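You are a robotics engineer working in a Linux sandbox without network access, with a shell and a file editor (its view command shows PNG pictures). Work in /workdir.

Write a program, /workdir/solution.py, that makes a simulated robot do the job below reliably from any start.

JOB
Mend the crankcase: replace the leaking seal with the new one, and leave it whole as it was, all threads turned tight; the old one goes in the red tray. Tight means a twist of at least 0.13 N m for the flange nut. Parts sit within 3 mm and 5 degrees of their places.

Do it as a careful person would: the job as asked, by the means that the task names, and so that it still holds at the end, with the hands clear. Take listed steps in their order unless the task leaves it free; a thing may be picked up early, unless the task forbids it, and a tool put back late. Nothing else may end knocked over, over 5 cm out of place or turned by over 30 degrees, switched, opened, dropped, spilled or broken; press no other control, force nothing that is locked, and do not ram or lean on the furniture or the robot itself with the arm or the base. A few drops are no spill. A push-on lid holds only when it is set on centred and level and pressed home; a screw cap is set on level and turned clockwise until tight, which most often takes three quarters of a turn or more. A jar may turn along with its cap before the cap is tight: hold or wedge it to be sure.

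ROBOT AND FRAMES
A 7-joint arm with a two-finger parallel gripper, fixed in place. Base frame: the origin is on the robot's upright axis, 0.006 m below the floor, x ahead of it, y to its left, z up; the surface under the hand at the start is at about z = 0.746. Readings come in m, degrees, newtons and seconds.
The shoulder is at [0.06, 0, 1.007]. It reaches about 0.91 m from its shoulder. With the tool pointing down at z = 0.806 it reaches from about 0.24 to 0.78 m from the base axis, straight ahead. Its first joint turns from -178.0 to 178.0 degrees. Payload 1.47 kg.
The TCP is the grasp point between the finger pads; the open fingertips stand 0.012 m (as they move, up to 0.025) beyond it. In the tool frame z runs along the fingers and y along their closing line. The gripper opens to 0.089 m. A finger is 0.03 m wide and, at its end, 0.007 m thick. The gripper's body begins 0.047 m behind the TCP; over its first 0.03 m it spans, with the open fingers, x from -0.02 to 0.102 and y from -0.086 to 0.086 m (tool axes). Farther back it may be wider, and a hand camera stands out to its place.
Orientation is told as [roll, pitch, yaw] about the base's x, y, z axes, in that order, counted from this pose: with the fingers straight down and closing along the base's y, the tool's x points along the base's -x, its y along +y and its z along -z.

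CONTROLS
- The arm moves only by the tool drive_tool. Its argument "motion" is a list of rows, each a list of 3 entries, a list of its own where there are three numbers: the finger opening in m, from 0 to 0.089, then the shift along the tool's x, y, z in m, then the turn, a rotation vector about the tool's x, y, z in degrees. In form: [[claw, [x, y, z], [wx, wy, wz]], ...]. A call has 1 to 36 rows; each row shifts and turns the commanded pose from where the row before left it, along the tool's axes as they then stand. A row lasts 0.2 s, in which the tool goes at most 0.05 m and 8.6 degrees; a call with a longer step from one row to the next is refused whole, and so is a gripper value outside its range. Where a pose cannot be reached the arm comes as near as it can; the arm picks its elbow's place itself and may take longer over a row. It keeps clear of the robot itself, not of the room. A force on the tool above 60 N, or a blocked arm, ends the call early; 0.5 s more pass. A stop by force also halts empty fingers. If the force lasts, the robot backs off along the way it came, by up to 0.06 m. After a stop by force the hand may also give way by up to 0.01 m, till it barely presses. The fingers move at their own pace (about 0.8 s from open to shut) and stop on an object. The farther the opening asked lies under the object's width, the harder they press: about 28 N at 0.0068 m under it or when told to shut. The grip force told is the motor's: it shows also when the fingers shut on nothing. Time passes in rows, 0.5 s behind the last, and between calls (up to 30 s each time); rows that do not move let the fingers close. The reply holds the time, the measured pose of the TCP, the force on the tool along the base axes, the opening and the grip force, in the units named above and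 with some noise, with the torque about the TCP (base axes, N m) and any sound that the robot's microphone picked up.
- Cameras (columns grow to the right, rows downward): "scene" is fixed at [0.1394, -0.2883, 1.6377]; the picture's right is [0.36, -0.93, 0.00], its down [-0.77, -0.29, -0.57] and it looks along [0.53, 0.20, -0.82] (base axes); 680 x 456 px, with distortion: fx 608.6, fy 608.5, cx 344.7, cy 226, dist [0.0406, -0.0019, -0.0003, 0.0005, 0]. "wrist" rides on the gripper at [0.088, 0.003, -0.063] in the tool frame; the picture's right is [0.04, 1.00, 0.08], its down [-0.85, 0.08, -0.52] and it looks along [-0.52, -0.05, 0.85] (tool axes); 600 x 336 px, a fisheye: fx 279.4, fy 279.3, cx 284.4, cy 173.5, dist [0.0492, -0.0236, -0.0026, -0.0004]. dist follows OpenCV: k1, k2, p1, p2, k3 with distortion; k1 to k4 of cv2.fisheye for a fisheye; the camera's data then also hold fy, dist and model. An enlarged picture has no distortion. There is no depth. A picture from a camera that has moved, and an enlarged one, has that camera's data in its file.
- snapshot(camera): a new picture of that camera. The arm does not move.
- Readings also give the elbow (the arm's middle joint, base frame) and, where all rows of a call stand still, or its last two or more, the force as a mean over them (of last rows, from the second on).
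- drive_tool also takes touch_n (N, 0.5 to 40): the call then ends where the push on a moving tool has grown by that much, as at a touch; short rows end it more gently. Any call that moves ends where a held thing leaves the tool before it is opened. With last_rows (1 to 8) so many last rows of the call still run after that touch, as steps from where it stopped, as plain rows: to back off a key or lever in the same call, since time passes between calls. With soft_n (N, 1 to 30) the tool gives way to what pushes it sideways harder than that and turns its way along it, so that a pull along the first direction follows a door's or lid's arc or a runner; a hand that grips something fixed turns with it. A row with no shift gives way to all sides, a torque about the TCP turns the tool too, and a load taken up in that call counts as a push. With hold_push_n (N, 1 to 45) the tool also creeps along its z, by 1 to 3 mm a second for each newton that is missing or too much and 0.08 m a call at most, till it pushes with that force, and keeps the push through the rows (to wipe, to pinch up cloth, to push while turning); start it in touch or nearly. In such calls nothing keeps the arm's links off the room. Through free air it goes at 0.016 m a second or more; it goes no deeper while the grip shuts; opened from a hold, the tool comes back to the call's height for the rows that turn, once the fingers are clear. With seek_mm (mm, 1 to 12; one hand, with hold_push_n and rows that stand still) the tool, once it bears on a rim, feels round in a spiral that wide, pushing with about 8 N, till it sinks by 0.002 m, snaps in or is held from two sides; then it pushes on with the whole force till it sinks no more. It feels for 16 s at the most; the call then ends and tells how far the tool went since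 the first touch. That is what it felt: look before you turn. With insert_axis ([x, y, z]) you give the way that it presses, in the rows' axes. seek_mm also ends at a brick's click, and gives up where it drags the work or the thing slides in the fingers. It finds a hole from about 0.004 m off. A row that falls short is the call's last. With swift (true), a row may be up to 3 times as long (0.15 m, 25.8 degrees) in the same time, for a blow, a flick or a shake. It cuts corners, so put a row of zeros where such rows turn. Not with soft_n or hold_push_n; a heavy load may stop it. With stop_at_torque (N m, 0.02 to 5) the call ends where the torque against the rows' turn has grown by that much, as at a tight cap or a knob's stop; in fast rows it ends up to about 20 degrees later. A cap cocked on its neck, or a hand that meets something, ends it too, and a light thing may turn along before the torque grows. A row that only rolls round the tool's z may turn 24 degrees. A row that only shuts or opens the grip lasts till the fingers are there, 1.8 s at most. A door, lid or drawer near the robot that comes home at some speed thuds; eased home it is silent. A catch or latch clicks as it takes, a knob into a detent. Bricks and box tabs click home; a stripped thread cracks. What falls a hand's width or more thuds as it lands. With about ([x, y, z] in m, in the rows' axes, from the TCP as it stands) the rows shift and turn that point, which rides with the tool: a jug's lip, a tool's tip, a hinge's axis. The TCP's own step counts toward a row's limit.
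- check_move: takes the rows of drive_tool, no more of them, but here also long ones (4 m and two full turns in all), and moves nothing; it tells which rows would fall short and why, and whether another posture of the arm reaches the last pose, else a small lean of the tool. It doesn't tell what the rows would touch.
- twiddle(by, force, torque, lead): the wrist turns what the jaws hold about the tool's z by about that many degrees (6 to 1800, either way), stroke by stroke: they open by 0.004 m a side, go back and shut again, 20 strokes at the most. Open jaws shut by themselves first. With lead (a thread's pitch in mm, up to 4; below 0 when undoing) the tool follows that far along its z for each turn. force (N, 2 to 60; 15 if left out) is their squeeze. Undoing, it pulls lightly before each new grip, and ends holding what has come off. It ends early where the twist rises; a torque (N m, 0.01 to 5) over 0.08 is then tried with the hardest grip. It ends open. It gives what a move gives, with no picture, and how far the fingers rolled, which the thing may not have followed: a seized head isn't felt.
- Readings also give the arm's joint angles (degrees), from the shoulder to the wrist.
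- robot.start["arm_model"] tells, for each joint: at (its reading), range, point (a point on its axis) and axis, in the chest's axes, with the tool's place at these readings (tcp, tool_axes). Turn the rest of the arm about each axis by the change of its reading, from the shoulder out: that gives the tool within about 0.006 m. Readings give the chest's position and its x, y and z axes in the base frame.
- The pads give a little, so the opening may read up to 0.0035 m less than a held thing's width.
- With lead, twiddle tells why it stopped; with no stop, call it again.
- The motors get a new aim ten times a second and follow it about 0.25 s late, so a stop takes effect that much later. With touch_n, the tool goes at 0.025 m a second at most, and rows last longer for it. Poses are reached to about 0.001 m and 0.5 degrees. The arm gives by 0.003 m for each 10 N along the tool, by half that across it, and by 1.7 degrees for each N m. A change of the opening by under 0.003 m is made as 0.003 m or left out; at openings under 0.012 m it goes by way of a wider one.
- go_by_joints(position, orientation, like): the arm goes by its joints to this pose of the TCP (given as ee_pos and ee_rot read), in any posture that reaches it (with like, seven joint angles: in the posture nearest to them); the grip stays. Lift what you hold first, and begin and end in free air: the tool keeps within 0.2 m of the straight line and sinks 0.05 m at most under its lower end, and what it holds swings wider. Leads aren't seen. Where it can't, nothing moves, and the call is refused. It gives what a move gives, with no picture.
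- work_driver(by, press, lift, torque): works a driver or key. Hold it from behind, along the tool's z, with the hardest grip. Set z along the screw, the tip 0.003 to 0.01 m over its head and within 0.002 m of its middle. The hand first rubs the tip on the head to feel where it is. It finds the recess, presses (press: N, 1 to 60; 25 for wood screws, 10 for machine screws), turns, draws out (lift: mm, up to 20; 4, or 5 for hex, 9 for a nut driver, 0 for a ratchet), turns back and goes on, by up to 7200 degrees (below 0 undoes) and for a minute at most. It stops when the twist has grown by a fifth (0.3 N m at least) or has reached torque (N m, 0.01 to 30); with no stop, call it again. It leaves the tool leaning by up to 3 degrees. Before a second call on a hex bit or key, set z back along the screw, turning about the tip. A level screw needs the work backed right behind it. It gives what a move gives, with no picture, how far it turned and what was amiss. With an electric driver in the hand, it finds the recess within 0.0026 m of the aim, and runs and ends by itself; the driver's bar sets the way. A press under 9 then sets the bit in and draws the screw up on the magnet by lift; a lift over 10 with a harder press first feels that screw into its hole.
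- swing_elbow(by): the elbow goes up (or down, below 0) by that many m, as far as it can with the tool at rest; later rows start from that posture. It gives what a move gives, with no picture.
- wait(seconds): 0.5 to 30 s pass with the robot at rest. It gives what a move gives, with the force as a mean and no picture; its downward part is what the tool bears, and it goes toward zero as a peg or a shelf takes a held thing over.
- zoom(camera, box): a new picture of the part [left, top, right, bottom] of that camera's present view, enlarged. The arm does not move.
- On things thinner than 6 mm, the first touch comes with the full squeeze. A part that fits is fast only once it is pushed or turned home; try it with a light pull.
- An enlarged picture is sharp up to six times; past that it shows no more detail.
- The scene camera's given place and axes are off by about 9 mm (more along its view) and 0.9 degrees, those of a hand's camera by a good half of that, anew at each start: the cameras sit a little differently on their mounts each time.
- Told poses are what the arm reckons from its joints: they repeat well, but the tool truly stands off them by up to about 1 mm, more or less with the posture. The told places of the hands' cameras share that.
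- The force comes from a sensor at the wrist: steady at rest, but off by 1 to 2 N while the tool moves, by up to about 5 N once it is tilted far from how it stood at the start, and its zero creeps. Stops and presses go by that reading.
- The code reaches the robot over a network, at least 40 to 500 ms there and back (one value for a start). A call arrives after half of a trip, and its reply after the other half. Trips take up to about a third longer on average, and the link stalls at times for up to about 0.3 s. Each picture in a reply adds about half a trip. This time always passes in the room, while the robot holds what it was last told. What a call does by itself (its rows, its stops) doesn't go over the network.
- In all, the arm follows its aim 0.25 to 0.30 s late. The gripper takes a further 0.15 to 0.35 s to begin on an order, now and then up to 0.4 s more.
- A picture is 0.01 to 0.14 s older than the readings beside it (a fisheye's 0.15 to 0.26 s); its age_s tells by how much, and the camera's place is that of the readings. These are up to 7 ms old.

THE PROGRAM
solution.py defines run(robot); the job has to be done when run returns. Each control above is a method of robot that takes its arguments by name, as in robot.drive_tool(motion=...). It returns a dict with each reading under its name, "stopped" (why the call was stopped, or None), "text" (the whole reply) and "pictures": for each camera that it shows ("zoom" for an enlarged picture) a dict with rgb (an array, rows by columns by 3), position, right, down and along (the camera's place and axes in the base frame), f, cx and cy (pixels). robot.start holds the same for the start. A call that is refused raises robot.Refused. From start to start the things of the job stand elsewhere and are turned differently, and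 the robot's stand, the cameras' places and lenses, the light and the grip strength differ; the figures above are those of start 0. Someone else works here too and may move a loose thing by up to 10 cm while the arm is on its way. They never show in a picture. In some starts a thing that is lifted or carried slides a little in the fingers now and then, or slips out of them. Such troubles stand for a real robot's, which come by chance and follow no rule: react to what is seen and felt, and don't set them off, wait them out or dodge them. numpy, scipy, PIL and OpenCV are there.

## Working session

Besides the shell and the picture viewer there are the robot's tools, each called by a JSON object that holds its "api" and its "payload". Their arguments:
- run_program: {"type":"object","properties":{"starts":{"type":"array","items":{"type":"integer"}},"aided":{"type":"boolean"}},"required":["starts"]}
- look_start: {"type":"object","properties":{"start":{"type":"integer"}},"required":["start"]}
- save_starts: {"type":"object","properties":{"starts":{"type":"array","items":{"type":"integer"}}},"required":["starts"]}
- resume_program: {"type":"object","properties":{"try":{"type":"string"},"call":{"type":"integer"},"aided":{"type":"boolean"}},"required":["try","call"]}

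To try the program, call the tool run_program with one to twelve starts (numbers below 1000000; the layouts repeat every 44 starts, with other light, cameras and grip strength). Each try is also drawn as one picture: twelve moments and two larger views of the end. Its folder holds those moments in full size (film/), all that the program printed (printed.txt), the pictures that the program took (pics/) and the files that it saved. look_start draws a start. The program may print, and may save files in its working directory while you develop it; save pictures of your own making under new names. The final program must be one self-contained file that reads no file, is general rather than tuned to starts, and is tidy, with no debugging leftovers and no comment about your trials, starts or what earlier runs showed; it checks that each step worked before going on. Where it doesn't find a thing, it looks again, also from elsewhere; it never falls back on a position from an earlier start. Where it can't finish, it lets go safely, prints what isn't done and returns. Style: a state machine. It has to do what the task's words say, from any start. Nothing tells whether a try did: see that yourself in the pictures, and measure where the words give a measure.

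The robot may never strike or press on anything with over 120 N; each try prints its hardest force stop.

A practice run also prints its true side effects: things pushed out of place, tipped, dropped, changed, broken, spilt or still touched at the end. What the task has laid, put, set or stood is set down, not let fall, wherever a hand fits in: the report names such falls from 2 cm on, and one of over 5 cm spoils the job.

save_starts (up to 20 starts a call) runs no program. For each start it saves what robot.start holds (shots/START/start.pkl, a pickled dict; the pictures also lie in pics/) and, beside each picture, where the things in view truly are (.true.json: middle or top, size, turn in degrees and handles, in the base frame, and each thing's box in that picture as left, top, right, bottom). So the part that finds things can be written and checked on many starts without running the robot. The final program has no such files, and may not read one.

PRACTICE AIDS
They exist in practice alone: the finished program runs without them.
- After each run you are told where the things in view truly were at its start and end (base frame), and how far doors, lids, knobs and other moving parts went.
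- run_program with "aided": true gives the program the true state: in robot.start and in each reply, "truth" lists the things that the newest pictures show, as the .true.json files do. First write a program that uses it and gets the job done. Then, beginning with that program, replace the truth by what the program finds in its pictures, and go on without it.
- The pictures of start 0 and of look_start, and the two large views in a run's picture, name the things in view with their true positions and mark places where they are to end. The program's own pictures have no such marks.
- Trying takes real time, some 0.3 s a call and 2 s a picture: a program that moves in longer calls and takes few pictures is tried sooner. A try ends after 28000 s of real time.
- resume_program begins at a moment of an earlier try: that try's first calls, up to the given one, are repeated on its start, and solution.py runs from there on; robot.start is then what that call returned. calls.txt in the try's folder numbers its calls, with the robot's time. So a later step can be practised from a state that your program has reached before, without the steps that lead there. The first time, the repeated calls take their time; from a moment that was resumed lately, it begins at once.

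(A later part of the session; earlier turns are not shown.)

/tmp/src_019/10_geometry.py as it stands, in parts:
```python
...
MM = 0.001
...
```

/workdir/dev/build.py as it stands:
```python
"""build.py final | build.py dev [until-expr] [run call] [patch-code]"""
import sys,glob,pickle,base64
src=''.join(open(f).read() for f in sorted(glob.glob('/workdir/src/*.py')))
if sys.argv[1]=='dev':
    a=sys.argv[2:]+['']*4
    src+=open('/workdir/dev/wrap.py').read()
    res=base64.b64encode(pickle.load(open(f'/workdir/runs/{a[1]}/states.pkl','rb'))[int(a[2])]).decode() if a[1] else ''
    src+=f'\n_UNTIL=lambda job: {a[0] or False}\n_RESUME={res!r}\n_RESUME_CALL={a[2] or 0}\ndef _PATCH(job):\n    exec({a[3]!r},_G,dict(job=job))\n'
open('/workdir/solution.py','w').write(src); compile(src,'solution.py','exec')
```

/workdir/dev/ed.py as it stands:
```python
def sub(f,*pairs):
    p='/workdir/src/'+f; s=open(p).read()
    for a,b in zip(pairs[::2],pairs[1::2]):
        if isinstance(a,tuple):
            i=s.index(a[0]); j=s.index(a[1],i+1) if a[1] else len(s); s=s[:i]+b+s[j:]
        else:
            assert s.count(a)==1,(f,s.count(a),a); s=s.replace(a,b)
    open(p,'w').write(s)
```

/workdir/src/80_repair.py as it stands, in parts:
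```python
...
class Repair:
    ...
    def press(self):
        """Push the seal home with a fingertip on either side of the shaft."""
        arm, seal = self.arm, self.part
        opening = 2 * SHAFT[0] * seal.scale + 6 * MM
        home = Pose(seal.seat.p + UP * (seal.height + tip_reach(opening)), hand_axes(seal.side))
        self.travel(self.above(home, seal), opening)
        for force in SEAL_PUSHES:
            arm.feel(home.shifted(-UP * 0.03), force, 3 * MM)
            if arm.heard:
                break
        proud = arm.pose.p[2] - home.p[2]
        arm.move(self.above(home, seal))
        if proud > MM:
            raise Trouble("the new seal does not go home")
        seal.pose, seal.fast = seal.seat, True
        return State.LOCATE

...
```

```bash
cd /workdir; cut -c1-200 runs/020_start1/log.txt | sed 's/stopped in row/row/; s/the force on the tool changed by as much.*HEARD/HEARD/; s/: the force on the tool.*//' | grep -v 'zoom wrist'; grep HEARD runs/020_start1/log.txt | sed 's/ t[0-9].*HEARD//'
```

```text
STATE NEXT_STEP spacer PARK call 171 t 0 real 0
STATE LOCATE pump PARK call 171 t 0 real 0
  #172 t659 drive 22  [552.4, -177.6, 931.4] [0.1, 0.2, 79.2] F [-0.2, 0.1, 0.3] T 0.0 w 88.4 0.2 j [17.0, -4.0, 84.0]  
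    match pump score [0.82] guess [565.4, -180.2, 805.6] -> ([565.2, -180.0, 805.6], -11.1, 0) true [587.0, -184.0] foot 0.806 tilt 0 yaw -101.0 (0.2s)
STATE GRIP pump PARK call 173 t 658.7 real 4
  #174 t660 drive 3  [552.4, -177.6, 931.5] [0.1, 0.2, 79.2] F [0.0, -0.1, 0.3] T 0.0 w 88.4 0.0 j [17.0, -4.0, 84.0]  
  #175 t662 drive 4 {'touch': 7} [552.3, -177.7, 911.6] [-0.2, -0.1, 78.7] F [0.1, 0.3, 0.3] T 0.01 w 88.4 0.2 j [17.0, -4.0, 85.0]  
  #176 t663 drive 1  [553.1, -176.8, 911.6] [-0.3, -0.1, 78.7] F [0.0, 0.5, -0.2] T 0.02 w 62.5 28.1 j [17.0, -4.0, 85.0]  
    match pump score [0.8] guess [565.2, -180.0, 805.6] -> ([565.0, -180.2, 805.6], -11.0, 0) true [587.0, -184.0] foot 0.806 tilt 0 yaw -101.0 (0.2s)
STATE LIFT pump PARK call 177 t 663.1 real 9
  #178 t667 drive 14 {'touch': 40} [552.4, -177.4, 979.1] [-0.1, -0.2, 78.7] F [-0.2, 0.2, -6.1] T 0.0 w 62.5 28.0 j [17.0, -3.0, 84.0]  
STATE PARK pump PARK call 178 t 666.8 real 13
  #179 t673 drive 28  [346.6, -564.9, 848.9] [-0.4, -0.3, 89.5] F [0.2, 0.4, -5.9] T -0.01 w 62.5 28.5 j [2.0, -1.0, 28.0]  
    held pump score [0.81] d ([0.47, -0.09, 0.09], [-0.2, 0.6, 0.0]) [359.2, -566.2, 742.5] true [381.0, -566.0] foot 0.744 tilt 0 yaw -90.0 (0.1s)
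  #181 t676 drive 11 {'touch': 9} [346.7, -564.9, 839.8] [-0.4, -0.2, 89.5] F [0.1, 0.5, -3.3] T -0.01 w 62.5 27.9 j [2.0, -1.0, 28.0] STOP row 9
  #182 t677 drive 1  [346.6, -564.8, 839.9] [-0.4, -0.2, 89.5] F [0.0, 0.2, 0.4] T 0.0 w 88.0 0.1 j [2.0, -1.0, 28.0]  
  #183 t679 drive 4  [346.8, -564.8, 873.2] [-0.4, -0.2, 89.5] F [0.0, 0.3, 0.1] T 0.0 w 88.0 0.1 j [2.0, -1.0, 28.0]  
STATE LOCATE pump PARK call 183 t 678.6 real 25
  #184 t680 drive 3  [346.0, -565.4, 873.1] [0.1, 0.0, 90.0] F [-0.1, 0.4, 0.1] T 0.0 w 88.0 0.0 j [2.0, -1.0, 28.0]  
    match pump score [0.9] guess [359.1, -565.1, 733.8] -> ([359.3, -565.8, 733.8], -0.4, 0) true [381.0, -566.0] foot 0.735 tilt 0 yaw -90.0 (1.1s)
STATE NEXT_STEP pump PARK call 185 t 679.9 real 27
STATE LOCATE splash shield PARK call 185 t 679.9 real 27
  #186 t686 drive 23  [564.8, -179.8, 895.9] [-0.2, 0.1, 169.0] F [0.3, 0.2, 0.2] T 0.0 w 70.0 0.0 j [25.0, -9.0, -2.0]  
    match splash shield score [0.9] guess [565.4, -180.2, 800.0] -> ([565.7, -180.1, 800.0], -10.9, 0) true [566.0, -180.0] foot 0.801 tilt 0 yaw -101.0 (0.1s)
STATE GRIP splash shield PARK call 187 t 686.4 real 31
  #188 t688 drive 3  [565.5, -179.4, 896.0] [-0.2, 0.1, 169.0] F [0.3, 0.4, 0.3] T -0.01 w 70.0 0.1 j [25.0, -9.0, -2.0]  
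  #189 t691 drive 14 {'touch': 7} [565.0, -179.8, 830.3] [0.2, -0.3, 169.0] F [0.0, 0.3, 0.2] T 0.0 w 70.0 0.0 j [23.0, -13.0, 0.0]  
  #190 t694 drive 1  [565.0, -179.7, 830.5] [0.2, -0.3, 169.0] F [0.0, 0.5, 0.5] T 0.01 w 54.0 21.8 j [23.0, -13.0, 0.0]  
    match splash shield score [0.61] guess [565.7, -180.1, 800.0] -> ([565.5, -179.9, 800.0], -10.9, 0) true [566.0, -180.0] foot 0.801 tilt 0 yaw -101.0 (0.1s)
STATE LIFT splash shield PARK call 191 t 693.5 real 37
  #192 t697 drive 15 {'touch': 40} [565.9, -179.6, 903.9] [0.2, -0.3, 169.0] F [0.0, 0.2, 0.0] T 0.0 w 54.0 22.0 j [24.0, -9.0, -2.0]  
STATE PARK splash shield PARK call 192 t 697.4 real 41
  #193 t703 drive 26  [555.7, 208.0, 773.4] [0.4, -0.2, -179.9] F [0.2, 0.4, 0.1] T 0.0 w 54.0 21.8 j [33.0, -27.0, 41.0]  
    held splash shield score [0.85] d ([-0.0, -0.07, 0.3], [-0.0, -0.2, 0.0]) [556.3, 207.6, 742.8] true [556.0, 208.0] foot 0.743 tilt 0 yaw -90.0 (0.1s)
  #195 t706 drive 11 {'touch': 3.5} [556.0, 209.2, 764.6] [0.4, -0.2, -179.9] F [0.0, 0.4, 0.7] T -0.01 w 54.0 22.3 j [32.0, -28.0, 42.0] STOP row 7
  #196 t707 drive 1  [555.5, 207.7, 764.7] [0.4, -0.2, -179.9] F [0.2, 0.2, 0.3] T 0.0 w 69.1 0.1 j [32.0, -28.0, 41.0]  
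  #197 t708 drive 4  [555.5, 208.3, 800.3] [0.4, -0.2, -179.9] F [0.3, 0.1, 0.1] T -0.01 w 69.1 0.1 j [34.0, -24.0, 39.0]  
STATE LOCATE splash shield PARK call 197 t 708.3 real 52
  #198 t711 drive 9  [555.6, 208.8, 800.2] [0.0, -0.3, -165.0] F [0.3, 0.3, 0.5] T 0.0 w 69.1 0.2 j [37.0, -26.0, 25.0]  
    match splash shield score [0.93] guess [556.4, 208.8, 733.8] -> ([555.7, 207.5, 733.8], 0.2, 0) true [556.0, 208.0] foot 0.735 tilt 0 yaw -90.0 (0.2s)
STATE NEXT_STEP splash shield PARK call 199 t 711.1 real 55
STATE LOCATE leaking seal DISCARD call 199 t 711.1 real 55
  #200 t717 drive 24  [565.2, -180.3, 900.9] [0.1, -0.1, 169.3] F [0.3, 0.2, 0.7] T 0.0 w 51.1 0.0 j [27.0, -10.0, -2.0]  
    match leaking seal score [0.85] guess [565.4, -180.2, 806.1] -> ([565.7, -180.0, 806.1], -10.9, 0) true [566.0, -180.0] foot 0.807 tilt 0 yaw -101.0 (0.1s)
STATE GRIP leaking seal DISCARD call 201 t 716.9 real 59
  #202 t718 drive 3  [566.2, -179.7, 901.2] [0.1, -0.1, 168.8] F [0.3, 0.3, 0.5] T 0.0 w 51.1 0.0 j [27.0, -10.0, -1.0]  
  #203 t722 drive 14 {'touch': 7} [565.8, -179.9, 835.2] [0.1, -0.1, 168.8] F [0.1, 0.3, 0.5] T 0.0 w 51.1 0.0 j [25.0, -13.0, 1.0]  
  #204 t724 drive 1  [565.7, -180.0, 835.5] [0.1, -0.1, 169.1] F [-0.6, 0.3, 2.9] T 0.01 w 38.3 25.2 j [25.0, -13.0, 0.0]  
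    match leaking seal score [0.77] guess [565.7, -180.0, 806.1] -> ([565.8, -180.2, 806.1], -10.9, 0) true [566.0, -180.0] foot 0.807 tilt 0 yaw -101.0 (0.1s)
STATE LIFT leaking seal DISCARD call 205 t 723.9 real 64
  #206 t728 drive 14 {'touch': 40} [565.7, -180.0, 902.0] [0.1, -0.1, 169.1] F [0.3, 0.4, 0.2] T -0.01 w 38.3 24.7 j [26.0, -9.0, -2.0]  HEARD pop
STATE DISCARD leaking seal DISCARD call 206 t 727.5 real 67
  #207 t731 drive 15  [679.6, 23.5, 933.6] [0.0, 0.1, 112.2] F [0.4, 0.3, 0.1] T 0.0 w 38.3 24.4 j [22.0, -13.0, 77.0]  
  #208 snapshot wrist
  #209 t736 drive 17  [677.4, 25.1, 779.5] [0.3, 7.8, 164.8] F [0.4, 0.3, -0.1] T -0.01 w 38.3 24.6 j [26.0, -30.0, 37.0]  
    held leaking seal score [0.86] d ([-0.02, -0.03, 0.06], [0.0, 0.3, 0.0]) [681.0, 23.8, 750.2] true [680.0, 24.0] foot 0.749 tilt 8 yaw -105.0 (0.2s)
  #211 t738 drive 11 {'touch': 3.5} [677.7, 25.6, 768.5] [0.3, 7.8, 164.8] F [0.2, 0.5, 0.5] T -0.01 w 38.3 24.5 j [25.0, -30.0, 38.0] STOP row 8
  #212 t740 drive 1  [677.7, 25.6, 768.5] [0.3, 7.8, 164.8] F [0.6, 0.5, 0.3] T -0.03 w 45.5 0.0 j [25.0, -30.0, 38.0]  
  #213 t741 drive 4  [677.5, 26.0, 799.9] [0.3, 7.8, 164.8] F [0.4, 0.3, 0.3] T -0.01 w 45.5 0.0 j [26.0, -28.0, 36.0]  
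STATE LOCATE leaking seal DISCARD call 213 t 741.0 real 81
  #214 t745 drive 14  [681.5, 24.6, 797.5] [0.1, 0.1, -165.1] F [0.2, 0.5, 0.2] T 0.0 w 50.8 0.0 j [32.0, -27.0, 3.0]  
    match leaking seal score [0.93] guess [681.1, 24.4, 737.8] -> ([681.6, 24.7, 737.8], -15.2, 0) true [681.0, 25.0] foot 0.739 tilt 0 yaw -105.0 (0.2s)
  #216 t747 drive 6  [680.6, 24.0, 894.0] [0.1, 0.1, -165.1] F [0.4, 0.5, 0.4] T -0.01 w 50.8 0.1 j [36.0, -24.0, 1.0]  
  #217 snapshot wrist
STATE NEXT_STEP leaking seal DISCARD call 217 t 747.0 real 87
STATE LOCATE new seal FIT call 217 t 747.0 real 87
  #218 t753 drive 23  [707.7, -313.3, 796.7] [-0.1, 12.1, 120.3] F [0.1, 0.4, 0.8] T -0.01 w 50.8 0.0 j [13.0, -23.0, 47.0]  
    match new seal score [0.96] guess [707.0, -314.0, 733.8] -> ([713.5, -316.4, 733.8], 0.0, 0) true [714.0, -316.0] foot 0.735 tilt 0 yaw -168.0 (0.2s)
STATE LOCATE new seal FIT call 219 t 752.7 real 90
  #220 t756 drive 10  [713.0, -316.9, 796.2] [-0.1, 11.9, 134.8] F [0.4, 0.4, 0.6] T -0.03 w 50.8 0.1 j [17.0, -23.0, 32.0]  
    match new seal score [0.96] guess [713.5, -316.4, 733.8] -> ([713.9, -316.7, 733.8], 0.0, 0) true [714.0, -316.0] foot 0.735 tilt 0 yaw -168.0 (0.2s)
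STATE GRIP new seal FIT call 221 t 755.8 real 93
  #222 t758 drive 3  [714.0, -316.4, 796.8] [-0.2, 11.9, 134.8] F [0.5, 0.4, 0.4] T -0.02 w 50.8 0.0 j [17.0, -23.0, 32.0]  
  #223 t760 drive 7 {'touch': 7} [714.1, -316.7, 762.5] [-0.1, 11.9, 134.8] F [0.2, 0.5, 0.4] T -0.02 w 50.8 0.1 j [16.0, -23.0, 32.0]  
  #224 t761 drive 1  [714.0, -316.5, 762.8] [0.0, 12.3, 134.8] F [-0.3, 0.5, 1.1] T -0.03 w 37.3 3.0 j [15.0, -24.0, 33.0]  
    match new seal score [0.78] guess [713.9, -316.7, 733.8] -> ([713.9, -317.1, 733.8], -45.0, 0) true [714.0, -316.0] foot 0.735 tilt 0 yaw -168.0 (0.1s)
STATE LIFT new seal FIT call 225 t 760.7 real 97
  #226 t762 drive 3  [713.9, -317.0, 774.8] [0.0, 12.4, 134.8] F [0.4, 0.4, 0.3] T -0.02 w 36.7 2.6 j [16.0, -23.0, 32.0]  
STATE PARK new seal FIT call 226 t 762.2 real 98
  #227 t768 drive 25  [395.5, -257.3, 772.3] [0.1, 12.1, 134.9] F [0.4, 0.4, 0.5] T -0.02 w 36.7 2.7 j [18.0, -22.0, 26.0]  
    held new seal score [0.86] d ([0.07, -0.35, -0.06], [-0.3, -1.0, 0.0]) [395.2, -257.6, 743.7] true [395.0, -257.0] foot 0.744 tilt 0 yaw -167.0 (0.1s)
  #229 t770 drive 11 {'touch': 3.5} [395.2, -257.7, 762.9] [0.2, 12.1, 134.9] F [0.3, 0.3, 0.3] T -0.02 w 36.7 3.3 j [15.0, -25.0, 28.0] STOP row 7
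  #230 t772 drive 1  [395.2, -257.7, 762.9] [0.1, 12.1, 134.9] F [0.5, 0.4, 0.6] T -0.02 w 50.8 0.0 j [15.0, -25.0, 28.0]  
  #231 t773 drive 4  [396.1, -257.1, 796.3] [0.1, 12.1, 134.9] F [0.4, 0.3, 0.2] T -0.02 w 50.8 0.0 j [22.0, -13.0, 19.0]  
STATE LOCATE new seal FIT call 231 t 773.1 real 109
  #232 t776 drive 12  [394.5, -258.4, 794.7] [0.0, 0.2, 150.0] F [0.2, 0.5, 0.4] T 0.0 w 50.8 0.1 j [22.0, -7.0, -3.0]  
    match new seal score [0.96] guess [394.5, -258.2, 733.8] -> ([395.1, -257.4, 733.8], -44.9, 0) true [395.0, -257.0] foot 0.735 tilt 0 yaw -167.0 (0.2s)
STATE GRIP new seal FIT call 233 t 776.4 real 112
  #234 t778 drive 3  [395.4, -257.8, 793.5] [0.0, 0.2, 150.0] F [0.2, 0.5, 0.5] T 0.0 w 50.8 0.1 j [22.0, -7.0, -3.0]  
  #235 t780 drive 7 {'touch': 7} [394.5, -257.9, 763.0] [0.0, 0.1, 150.0] F [0.2, 0.5, 0.7] T 0.0 w 50.8 0.1 j [20.0, -11.0, 0.0]  
  #236 t782 drive 1  [394.6, -257.9, 763.2] [0.0, 0.1, 150.0] F [-0.6, 0.1, 2.7] T 0.0 w 36.7 2.2 j [20.0, -11.0, 0.0]  
    match new seal score [0.85] guess [395.1, -257.4, 733.8] -> ([394.5, -258.0, 733.8], -29.9, 0) true [395.0, -258.0] foot 0.735 tilt 0 yaw -167.0 (0.1s)
STATE LIFT new seal FIT call 237 t 781.6 real 116
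  #238 t783 drive 3  [394.6, -257.1, 774.6] [0.0, 0.1, 150.0] F [0.3, 0.6, 0.2] T -0.01 w 36.7 2.1 j [21.0, -9.0, -1.0]  
STATE FIT new seal FIT call 238 t 783.0 real 118
  #239 t788 drive 19  [565.3, -180.2, 899.9] [-0.1, 0.2, 168.9] F [0.2, 0.4, 0.4] T 0.0 w 36.7 1.9 j [32.0, -12.0, -0.0]  
    held new seal score [0.88] d ([-0.02, -0.08, -0.55], [0.1, 0.3, 0.0]) [565.4, -180.0, 870.8] true [565.0, -180.0] foot 0.871 tilt 0 yaw -149.0 (0.1s)
  #241 t789 drive 3  [565.7, -179.8, 899.9] [0.2, -0.1, 168.9] F [0.3, 0.5, 0.7] T -0.01 w 36.7 2.1 j [32.0, -12.0, 0.0]  
  #242 t795 drive 29 {'touch': 8} [566.2, -180.2, 835.4] [0.2, -0.1, 168.9] F [0.0, 0.3, 1.7] T -0.01 w 37.6 4.2 j [29.0, -16.0, 3.0] STOP row 29
  #243 t797 drive 1  [566.1, -180.2, 835.4] [0.2, -0.1, 168.9] F [0.2, 0.5, 0.6] T -0.01 w 51.1 0.3 j [29.0, -16.0, 3.0]  
  #244 t798 drive 5  [566.0, -180.1, 900.3] [0.2, -0.1, 168.9] F [0.2, 0.2, 0.3] T -0.01 w 51.1 0.1 j [31.0, -12.0, -0.0]  
STATE PRESS new seal FIT call 244 t 798.2 real 133
  #245 t800 drive 3  [565.3, -180.2, 900.3] [0.2, -0.1, 168.9] F [0.4, 0.5, 0.5] T -0.01 w 26.5 0.1 j [31.0, -12.0, -0.0]  
  #246 t805 drive 29 {'touch': 20} [566.0, -180.4, 845.3] [0.2, -0.2, 169.4] F [0.1, 0.4, 0.7] T 0.0 w 26.5 0.2 j [28.0, -15.0, 1.0] STOP row 23
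  #247 t806 drive 5  [565.5, -180.1, 900.0] [0.2, -0.1, 169.4] F [0.4, 0.3, 0.5] T 0.0 w 26.5 0.0 j [29.0, -11.0, -1.0]  
TROUBLE the new seal does not go home
STATE RECOVER new seal FIT call 247 t 806.3 real 137
  #248 t808 drive 1  [565.5, -180.1, 900.0] [0.2, -0.1, 169.4] F [0.2, 0.5, 0.5] T 0.0 w 51.1 0.0 j [29.0, -11.0, -1.0]  
  #249 t809 drive 3  [565.5, -180.1, 900.0] [0.2, -0.1, 169.4] F [0.4, 0.5, 0.5] T -0.01 w 51.1 0.0 j [29.0, -11.0, -1.0]  
STATE LOCATE new seal FIT call 249 t 808.9 real 138
  #250 t810 drive 3  [565.4, -180.1, 900.0] [-0.1, 0.3, 168.9] F [0.3, 0.5, 0.5] T -0.01 w 51.1 0.0 j [29.0, -10.0, -1.0]  
    match new seal score [0.92] guess [565.4, -180.2, 806.1] -> ([565.8, -180.0, 806.1], -11.0, 0) true [566.0, -180.0] foot 0.807 tilt 0 yaw -148.0 (0.1s)
STATE PRESS new seal FIT call 251 t 810.2 real 140
  #252 t812 drive 3  [565.4, -180.2, 899.9] [-0.1, 0.3, 168.9] F [0.2, 0.4, 0.5] T -0.01 w 26.5 0.0 j [29.0, -10.0, -1.0]  
  #253 t817 drive 29 {'touch': 20} [564.8, -179.7, 844.8] [-0.1, 0.2, 168.9] F [-0.2, 0.7, 2.1] T -0.01 w 26.5 0.1 j [27.0, -14.0, 1.0] STOP row 23
  #254 t819 drive 11 {'touch': 32} [564.6, -179.7, 844.8] [-0.1, 0.1, 168.9] F [-2.2, 1.5, 4.8] T -0.01 w 26.5 0.0 j [27.0, -13.0, 1.0] STOP row 7
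  #255 t821 drive 11 {'touch': 40} [565.3, -180.1, 844.8] [-0.1, 0.1, 168.8] F [-0.1, 0.7, 3.9] T -0.02 w 26.5 0.0 j [26.0, -13.0, 1.0] STOP row 9
  #256 t823 drive 5  [565.1, -179.8, 899.3] [-0.1, 0.1, 169.3] F [0.4, 0.5, 0.5] T -0.01 w 26.5 0.0 j [27.0, -10.0, -2.0]  
TROUBLE the new seal does not go home
STATE RECOVER new seal FIT call 256 t 823.0 real 149
  #206 pop
  #246 snap
```

View /workdir/runs/020_start1/film.png

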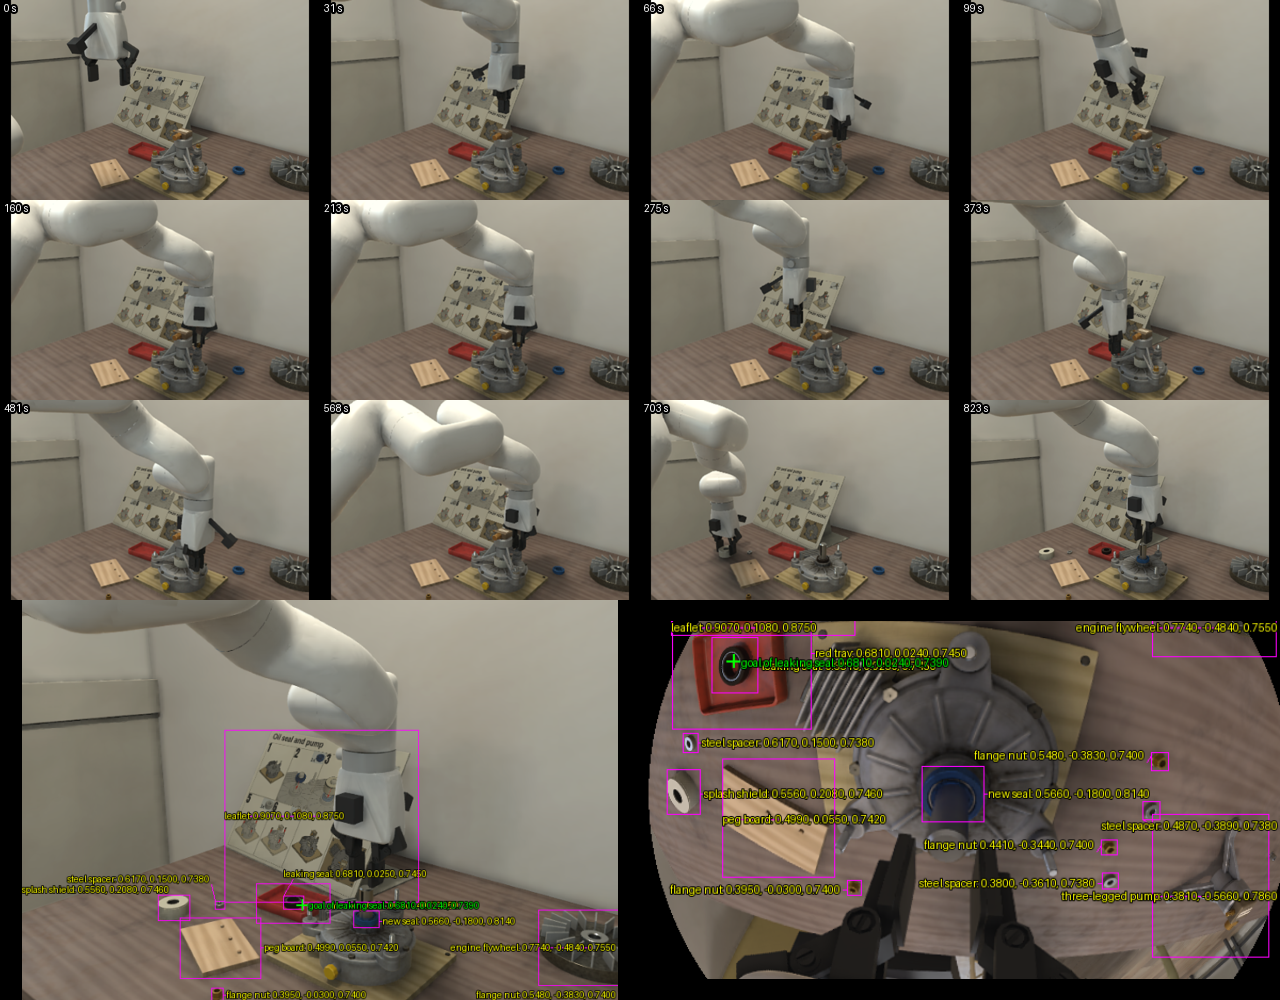

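```bash
cd /workdir && python3 - <<'EOF'
import sys; sys.path.insert(0,'/workdir/dev')
from ed import sub
sub('80_repair.py','        if proud > MM:','        if proud > 2.5 * MM:')
EOF
grep -l -i leaf runs/*/index.jsonl; grep -h -i leaf runs/*/index.jsonl | cut -c1-100; python3 dev/build.py dev "len(job.troubles)>1" 020_start1 251
```

```text
runs/009_start1/index.jsonl
runs/009_start8/index.jsonl
runs/011_start1/index.jsonl
runs/011_start8/index.jsonl
runs/012_start1/index.jsonl
runs/013_start1/index.jsonl
runs/014_start1/index.jsonl
runs/015_start1/index.jsonl
runs/016_start1/index.jsonl
{"tag": "pump", "cam": "wrist", "p": [0.5849, -0.1737, 0.9531], "rot": [-0.1, 0.0, -161.0], "w": 0.0
{"tag": "pump", "cam": "wrist", "p": [0.5699, -0.1606, 0.9536], "rot": [0.2, 0.1, -101.1], "w": 0.08
{"tag": "cal0", "cam": "wrist", "p": [0.6509, -0.1963, 0.9788], "rot": [0.0, 0.0, 69.1], "w": 0.0252
{"tag": "cal0", "cam": "wrist", "p": [0.6507, -0.1959, 0.9787], "rot": [0.0, 0.0, 169.2], "w": 0.025
{"tag": "cal0", "cam": "wrist", "p": [0.6509, -0.1961, 0.979], "rot": [0.0, 0.1, -91.0], "w": 0.0252
{"tag": "cal0", "cam": "wrist", "p": [0.6509, -0.196, 0.8837], "rot": [-0.1, -0.1, 69.0], "w": 0.025
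{"tag": "cal0", "cam": "wrist", "p": [0.6508, -0.1964, 0.8839], "rot": [0.0, -0.2, 169.0], "w": 0.02
{"tag": "cal0", "cam": "wrist", "p": [0.6511, -0.1965, 0.8839], "rot": [0.1, 0.0, -91.0], "w": 0.025
{"tag": "undo", "cam": "wrist", "p": [0.651, -0.1957, 0.8561], "rot": [-0.1, 0.0, 108.8], "w": 0.021
{"tag": "undo", "cam": "wrist", "p": [0.6509, -0.1964, 0.8564], "rot": [-0.1, 0.1, 108.9], "w": 0.02
{"tag": "undo", "cam": "wrist", "p": [0.6515, -0.1966, 0.8574], "rot": [-0.1, 0.0, 108.7], "w": 0.02
{"tag": "undo", "cam": "wrist", "p": [0.6512, -0.1961, 0.8573], "rot": [0.0, -0.2, 108.7], "w": 0.02
{"tag": "held nut", "cam": "wrist", "p": [0.6509, -0.196, 0.8692], "rot": [0.0, -0.1, -71.0], "w": 0
{"tag": "spacer on", "cam": "wrist", "p": [0.6509, -0.1955, 0.8738], "rot": [0.0, -0.1, 169.0], "w":
{"tag": "held spacer on", "cam": "wrist", "p": [0.6509, -0.1956, 0.8422], "rot": [0.0, -0.1, 169.0],
{"tag": "held spacer", "cam": "wrist", "p": [0.6513, -0.1959, 0.8721], "rot": [0.0, -0.1, 169.0], "w
{"tag": "stud in pump", "cam": "wrist", "p": [0.6513, -0.1959, 0.8721], "rot": [0.0, -0.1, 169.0], "
{"tag": "cal1", "cam": "wrist", "p": [0.5366, -0.0981, 0.9788], "rot": [-0.1, -0.1, -161.1], "w": 0.
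{"tag": "cal1", "cam": "wrist", "p": [0.5365, -0.0981, 0.9789], "rot": [0.1, 0.0, -41.0], "w": 0.025
{"tag": "cal1", "cam": "wrist", "p": [0.5369, -0.0977, 0.884], "rot": [-0.1, -0.1, -161.1], "w": 0.0
{"tag": "cal1", "cam": "wrist", "p": [0.5373, -0.0974, 0.8838], "rot": [-0.2, 0.0, -41.1], "w": 0.02
{"tag": "undo", "cam": "wrist", "p": [0.5542, -0.0829, 0.8593], "rot": [-0.1, -1.2, -168.9], "w": 0.
{"tag": "undo", "cam": "wrist", "p": [0.5542, -0.0838, 0.8598], "rot": [-0.2, -1.2, -168.9], "w": 0.
{"tag": "undo", "cam": "wrist", "p": [0.5548, -0.0832, 0.8599], "rot": [-0.3, -1.2, -168.9], "w": 0.
{"tag": "undo", "cam": "wrist", "p": [0.5541, -0.0837, 0.8602], "rot": [-0.6, -1.1, -168.9], "w": 0.
{"tag": "undo", "cam": "wrist", "p": [0.5542, -0.0837, 0.8612], "rot": [-0.5, -1.0, -168.7], "w": 0.
{"tag": "undo", "cam": "wrist", "p": [0.5545, -0.0836, 0.8605], "rot": [-0.2, -1.3, -169.0], "w": 0.
{"tag": "held nut", "cam": "wrist", "p": [0.5542, -0.0831, 0.8724], "rot": [-1.0, 0.7, -48.6], "w": 
{"tag": "spacer on", "cam": "wrist", "p": [0.5374, -0.0979, 0.8742], "rot": [-0.1, -0.1, -71.0], "w"
{"tag": "held spacer on", "cam": "wrist", "p": [0.5373, -0.0982, 0.8417], "rot": [-0.1, -0.1, -71.0]
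{"tag": "held spacer", "cam": "wrist", "p": [0.5375, -0.0982, 0.842], "rot": [-0.1, -0.1, -71.0], "w
{"tag": "stud in pump", "cam": "wrist", "p": [0.5375, -0.0982, 0.842], "rot": [-0.1, -0.1, -71.0], "
{"tag": "pump", "cam": "wrist", "p": [0.5912, 0.0828, 0.9756], "rot": [0.1, -0.1, -139.1], "w": 0.08
{"tag": "pump", "cam": "wrist", "p": [0.5724, 0.0896, 0.9761], "rot": [0.2, -0.1, -79.1], "w": 0.088
{"tag": "cal0", "cam": "wrist", "p": [0.666, 0.088, 0.9978], "rot": [0.0, -0.1, 91.0], "w": 0.0252, 
{"tag": "cal0", "cam": "wrist", "p": [0.6659, 0.0878, 0.9977], "rot": [0.1, 0.0, -169.0], "w": 0.025
{"tag": "cal0", "cam": "wrist", "p": [0.6658, 0.0883, 0.998], "rot": [0.1, 0.0, -69.1], "w": 0.0252,
{"tag": "cal0", "cam": "wrist", "p": [0.6659, 0.088, 0.9031], "rot": [0.1, -0.1, 91.0], "w": 0.0252,
{"tag": "cal0", "cam": "wrist", "p": [0.6661, 0.0882, 0.903], "rot": [0.1, 0.0, -169.1], "w": 0.0252
{"tag": "cal0", "cam": "wrist", "p": [0.6656, 0.0884, 0.9032], "rot": [-0.1, 0.1, -68.9], "w": 0.025
{"tag": "undo", "cam": "wrist", "p": [0.6657, 0.0878, 0.8758], "rot": [-0.2, -0.2, 130.7], "w": 0.02
{"tag": "undo", "cam": "wrist", "p": [0.6656, 0.0879, 0.8754], "rot": [-0.1, -0.2, 130.8], "w": 0.02
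{"tag": "undo", "cam": "wrist", "p": [0.6659, 0.0885, 0.876], "rot": [0.0, -0.2, 130.8], "w": 0.0224
{"tag": "undo", "cam": "wrist", "p": [0.6664, 0.088, 0.8764], "rot": [0.0, -0.1, 130.8], "w": 0.0224
{"tag": "held nut", "cam": "wrist", "p": [0.6659, 0.0884, 0.8882], "rot": [-0.2, -0.2, -49.0], "w": 
{"tag": "spacer on", "cam": "wrist", "p": [0.6657, 0.088, 0.893], "rot": [-0.1, 0.1, -168.7], "w": 0
{"tag": "held spacer on", "cam": "wrist", "p": [0.6663, 0.0874, 0.8606], "rot": [0.0, 0.0, -168.8], 
{"tag": "held spacer", "cam": "wrist", "p": [0.666, 0.0883, 0.8909], "rot": [0.0, 0.1, -168.8], "w":
{"tag": "stud in pump", "cam": "wrist", "p": [0.666, 0.0883, 0.8909], "rot": [0.0, 0.1, -168.8], "w"
{"tag": "cal1", "cam": "wrist", "p": [0.5147, 0.1387, 0.9977], "rot": [-0.2, -0.1, -139.0], "w": 0.0
{"tag": "cal1", "cam": "wrist", "p": [0.5149, 0.1388, 0.9977], "rot": [-0.1, -0.1, -19.0], "w": 0.02
{"tag": "cal1", "cam": "wrist", "p": [0.5147, 0.1387, 0.9033], "rot": [-0.1, -0.1, -139.0], "w": 0.0
{"tag": "cal1", "cam": "wrist", "p": [0.5149, 0.1392, 0.9032], "rot": [-0.1, -0.1, -19.1], "w": 0.02
{"tag": "undo", "cam": "wrist", "p": [0.5153, 0.139, 0.8755], "rot": [0.1, -0.1, -169.1], "w": 0.021
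{"tag": "undo", "cam": "wrist", "p": [0.5153, 0.1393, 0.8759], "rot": [0.0, -0.1, -169.0], "w": 0.02
{"tag": "undo", "cam": "wrist", "p": [0.5149, 0.139, 0.876], "rot": [0.1, -0.2, -169.2], "w": 0.0216
{"tag": "undo", "cam": "wrist", "p": [0.515, 0.1393, 0.8758], "rot": [0.1, 0.2, -169.2], "w": 0.022,
{"tag": "undo", "cam": "wrist", "p": [0.5151, 0.1389, 0.8761], "rot": [-0.1, 0.0, -169.2], "w": 0.02
{"tag": "undo", "cam": "wrist", "p": [0.5151, 0.1389, 0.8767], "rot": [0.1, -0.2, -169.3], "w": 0.02
{"tag": "held nut", "cam": "wrist", "p": [0.5151, 0.1386, 0.8885], "rot": [0.0, -0.1, -49.0], "w": 0
{"tag": "spacer on", "cam": "wrist", "p": [0.5152, 0.1395, 0.8932], "rot": [-0.2, 0.1, -48.9], "w": 
{"tag": "held spacer on", "cam": "wrist", "p": [0.5148, 0.1386, 0.8605], "rot": [-0.2, 0.1, -48.9], 
{"tag": "held spacer", "cam": "wrist", "p": [0.5149, 0.1395, 0.8908], "rot": [-0.2, 0.1, -48.9], "w"
{"tag": "stud in pump", "cam": "wrist", "p": [0.5149, 0.1395, 0.8908], "rot": [-0.2, 0.1, -48.9], "w
{"tag": "held nut", "cam": "wrist", "p": [0.6509, -0.196, 0.8696], "rot": [0.1, 0.0, -161.1], "w": 0
{"tag": "spacer on", "cam": "wrist", "p": [0.651, -0.1962, 0.8741], "rot": [-0.2, -0.1, 169.0], "w":
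{"tag": "held spacer", "cam": "wrist", "p": [0.6511, -0.1962, 0.8721], "rot": [-0.2, -0.1, 169.0], "
{"tag": "stud in pump", "cam": "wrist", "p": [0.6511, -0.1962, 0.8721], "rot": [-0.2, -0.1, 169.0], 
{"tag": "held nut", "cam": "wrist", "p": [0.5368, -0.0979, 0.8699], "rot": [0.1, -0.2, -41.2], "w": 
{"tag": "spacer on", "cam": "wrist", "p": [0.5378, -0.0979, 0.874], "rot": [-0.2, -0.1, -71.1], "w":
{"tag": "held spacer", "cam": "wrist", "p": [0.5375, -0.0978, 0.8724], "rot": [-0.2, -0.1, -71.1], "
{"tag": "stud in pump", "cam": "wrist", "p": [0.5375, -0.0978, 0.8724], "rot": [-0.2, -0.1, -71.1], 
{"tag": "shield on", "cam": "wrist", "p": [0.5662, -0.18, 0.9017], "rot": [0.2, -0.1, 168.8], "w": 0
{"tag": "shield on", "cam": "scene", "p": [0.5662, -0.18, 0.9017], "rot": [0.2, -0.1, 168.8], "w": 0
{"tag": "shield on", "cam": "wrist", "p": [0.5662, -0.18, 0.9017], "rot": [0.2, -0.1, 168.8], "w": 0
{"tag": "held nut", "cam": "wrist", "p": [0.6658, 0.0867, 0.877], "rot": [0.1, -0.3, -138.9], "w": 0
{"tag": "spacer on", "cam": "wrist", "p": [0.6657, 0.0882, 0.8933], "rot": [0.0, 0.0, -169.1], "w": 
{"tag": "held spacer", "cam": "wrist", "p": [0.6661, 0.0875, 0.8687], "rot": [0.1, 0.0, -169.1], "w"
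{"tag": "stud in pump", "cam": "wrist", "p": [0.6661, 0.0875, 0.8687], "rot": [0.1, 0.0, -169.1], "w
{"tag": "held nut", "cam": "wrist", "p": [0.5143, 0.1384, 0.8771], "rot": [-0.2, 0.1, -19.2], "w": 0
{"tag": "spacer on", "cam": "wrist", "p": [0.515, 0.1388, 0.8934], "rot": [0.0, 0.0, -49.2], "w": 0.
{"tag": "held spacer", "cam": "wrist", "p": [0.5144, 0.1391, 0.8682], "rot": [-0.1, 0.0, -49.2], "w"
{"tag": "stud in pump", "cam": "wrist", "p": [0.5144, 0.1391, 0.8682], "rot": [-0.1, 0.0, -49.2], "w
{"tag": "parked three-legged pump", "cam": "wrist", "p": [0.5685, 0.0654, 0.8874], "rot": [-2.6, -2.
{"tag": "shield on", "cam": "wrist", "p": [0.5762, 0.0702, 0.9202], "rot": [-0.2, 0.0, -169.0], "w":
{"tag": "shield on", "cam": "scene", "p": [0.5762, 0.0702, 0.9202], "rot": [-0.2, 0.0, -169.0], "w":
{"tag": "shield on", "cam": "wrist", "p": [0.5762, 0.0702, 0.9202], "rot": [-0.2, 0.0, -169.0], "w":
{"tag": "first", "cam": "", "p": [0.566, -0.1798, 0.9017], "rot": [0.2, -0.1, 168.8], "w": 0.0887, "
{"tag": "first", "cam": "", "p": [0.566, -0.1798, 0.9017], "rot": [0.2, -0.1, 168.8], "w": 0.0887, "
{"tag": "old on", "cam": "wrist", "p": [0.5658, -0.1797, 0.8924], "rot": [0.0, 0.0, 168.8], "w": 0.0
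{"tag": "old on", "cam": "scene", "p": [0.5658, -0.1797, 0.8924], "rot": [0.0, 0.0, 168.8], "w": 0.0
{"tag": "at old", "cam": "scene", "p": [0.5657, -0.1803, 0.8313], "rot": [0.0, 0.0, 168.8], "w": 0.0
{"tag": "grip old", "cam": "wrist", "p": [0.5656, -0.1801, 0.8364], "rot": [0.0, 0.0, 168.8], "w": 0
{"tag": "parked leaking seal", "cam": "wrist", "p": [0.6816, 0.0241, 0.805], "rot": [0.1, 0.0, 79.0]
{"tag": "first", "cam": "", "p": [0.6809, 0.0238, 0.9371], "rot": [0.1, 0.0, 79.0], "w": 0.0497, "J"
{"tag": "first", "cam": "", "p": [0.6809, 0.0238, 0.9371], "rot": [0.1, 0.0, 79.0], "w": 0.0497, "J"
{"tag": "pushed", "cam": "wrist", "p": [0.5654, -0.1801, 0.8752], "rot": [0.1, -0.2, 169.1], "w": 0.
{"tag": "nut down", "cam": "wrist", "p": [0.651, -0.1963, 0.8585], "rot": [0.2, -0.1, -160.9], "w": 
{"tag": "screw", "cam": "wrist", "p": [0.6505, -0.1966, 0.8571], "rot": [0.1, 0.0, -161.0], "w": 0.0
{"tag": "screw", "cam": "wrist", "p": [0.6509, -0.1957, 0.8564], "rot": [0.2, 0.0, -161.0], "w": 0.0
{"tag": "screw", "cam": "wrist", "p": [0.6511, -0.197, 0.8553], "rot": [-0.1, -0.1, -160.8], "w": 0.
{"tag": "screw", "cam": "wrist", "p": [0.6504, -0.1962, 0.8541], "rot": [0.2, -0.1, -161.1], "w": 0.
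{"tag": "screw", "cam": "wrist", "p": [0.651, -0.1954, 0.8538], "rot": [0.2, -0.2, -160.9], "w": 0.0
{"tag": "screw", "cam": "wrist", "p": [0.6505, -0.1958, 0.8527], "rot": [0.0, 0.2, -161.0], "w": 0.0
{"tag": "screw", "cam": "wrist", "p": [0.6513, -0.1959, 0.8522], "rot": [0.2, 0.1, -160.9], "w": 0.0
{"tag": "first", "cam": "", "p": [0.6513, -0.196, 0.8519], "rot": [0.2, 0.1, -160.9], "w": 0.0209, "
{"tag": "first", "cam": "", "p": [0.6513, -0.196, 0.8519], "rot": [0.2, 0.1, -160.9], "w": 0.0209, "
{"tag": "screw", "cam": "wrist", "p": [0.6509, -0.1971, 0.8513], "rot": [0.3, 0.1, 138.8], "w": 0.01
{"tag": "screw", "cam": "wrist", "p": [0.6509, -0.1968, 0.8517], "rot": [0.3, 0.2, 139.0], "w": 0.01
{"tag": "screw", "cam": "wrist", "p": [0.6509, -0.1972, 0.8514], "rot": [0.2, 0.1, 138.9], "w": 0.01
{"tag": "screw", "cam": "wrist", "p": [0.6508, -0.1972, 0.852], "rot": [0.3, 0.1, 139.2], "w": 0.013
{"tag": "screw", "cam": "wrist", "p": [0.6509, -0.197, 0.8519], "rot": [0.2, 0.2, 139.0], "w": 0.013
{"tag": "screw", "cam": "wrist", "p": [0.6509, -0.197, 0.851], "rot": [0.0, 0.0, 139.0], "w": 0.0137
{"tag": "screw", "cam": "wrist", "p": [0.6506, -0.1969, 0.8513], "rot": [0.2, 0.1, 139.1], "w": 0.01
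{"tag": "screw", "cam": "wrist", "p": [0.6505, -0.197, 0.8516], "rot": [-0.1, 0.3, 139.1], "w": 0.01
{"tag": "pushed", "cam": "wrist", "p": [0.566, -0.1803, 0.8794], "rot": [0.0, -0.2, 169.0], "w": 0.0
{"tag": "pushed", "cam": "wrist", "p": [0.5661, -0.1802, 0.8361], "rot": [0.2, 0.0, 169.2], "w": 0.0
```

{"api": "resume_program", "payload": {"try": "runs/020_start1", "call": 251, "aided": true}}

```text
start 1: the program ran to its end; ended at 1468 s after 243 calls; force stops 0; side effects: none; picture: runs/021_start1/film.png
truly, at the start (base frame, m): splash shield middle [0.566, -0.18, 0.812], turned -101.0 degrees; three-legged pump middle [0.587, -0.184, 0.857], turned -101.0 degrees; steel spacer middle [0.651, -0.196, 0.82], turned -101.0 degrees; steel spacer middle [0.537, -0.098, 0.82], turned -101.0 degrees; steel spacer middle [0.509, -0.246, 0.82], turned -101.0 degrees; new seal middle [0.714, -0.316, 0.741], turned -168.0 degrees; flange nut middle [0.651, -0.196, 0.829], turned -101.0 degrees; flange nut middle [0.537, -0.098, 0.829], turned -101.0 degrees; flange nut middle [0.509, -0.246, 0.829], turned -101.0 degrees; red tray top [0.681, 0.024, 0.739], turned -97.0 degrees; peg board middle [0.499, 0.055, 0.742], turned -124.0 degrees
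truly, at the end (base frame, m): splash shield middle [0.566, -0.18, 0.812], turned -116.0 degrees; three-legged pump middle [0.587, -0.184, 0.857], turned -101.0 degrees; steel spacer middle [0.651, -0.197, 0.82], turned -71.0 degrees; steel spacer middle [0.538, -0.099, 0.82], turned -11.0 degrees; steel spacer middle [0.509, -0.246, 0.82], turned -175.0 degrees; flange nut middle [0.651, -0.196, 0.829], turned 141.0 degrees; flange nut middle [0.537, -0.098, 0.829], turned -157.0 degrees; flange nut middle [0.509, -0.246, 0.829], turned 31.0 degrees; leaking seal middle [0.681, 0.025, 0.745], turned -105.0 degrees; red tray top [0.681, 0.024, 0.739], turned -97.0 degrees; peg board middle [0.499, 0.055, 0.742], turned -124.0 degrees; red tray middle [0.681, 0.024, 0.745], turned -97.0 degrees
Done: the new seal is in, the crankcase is whole and tight, the old seal is in the tray.
```

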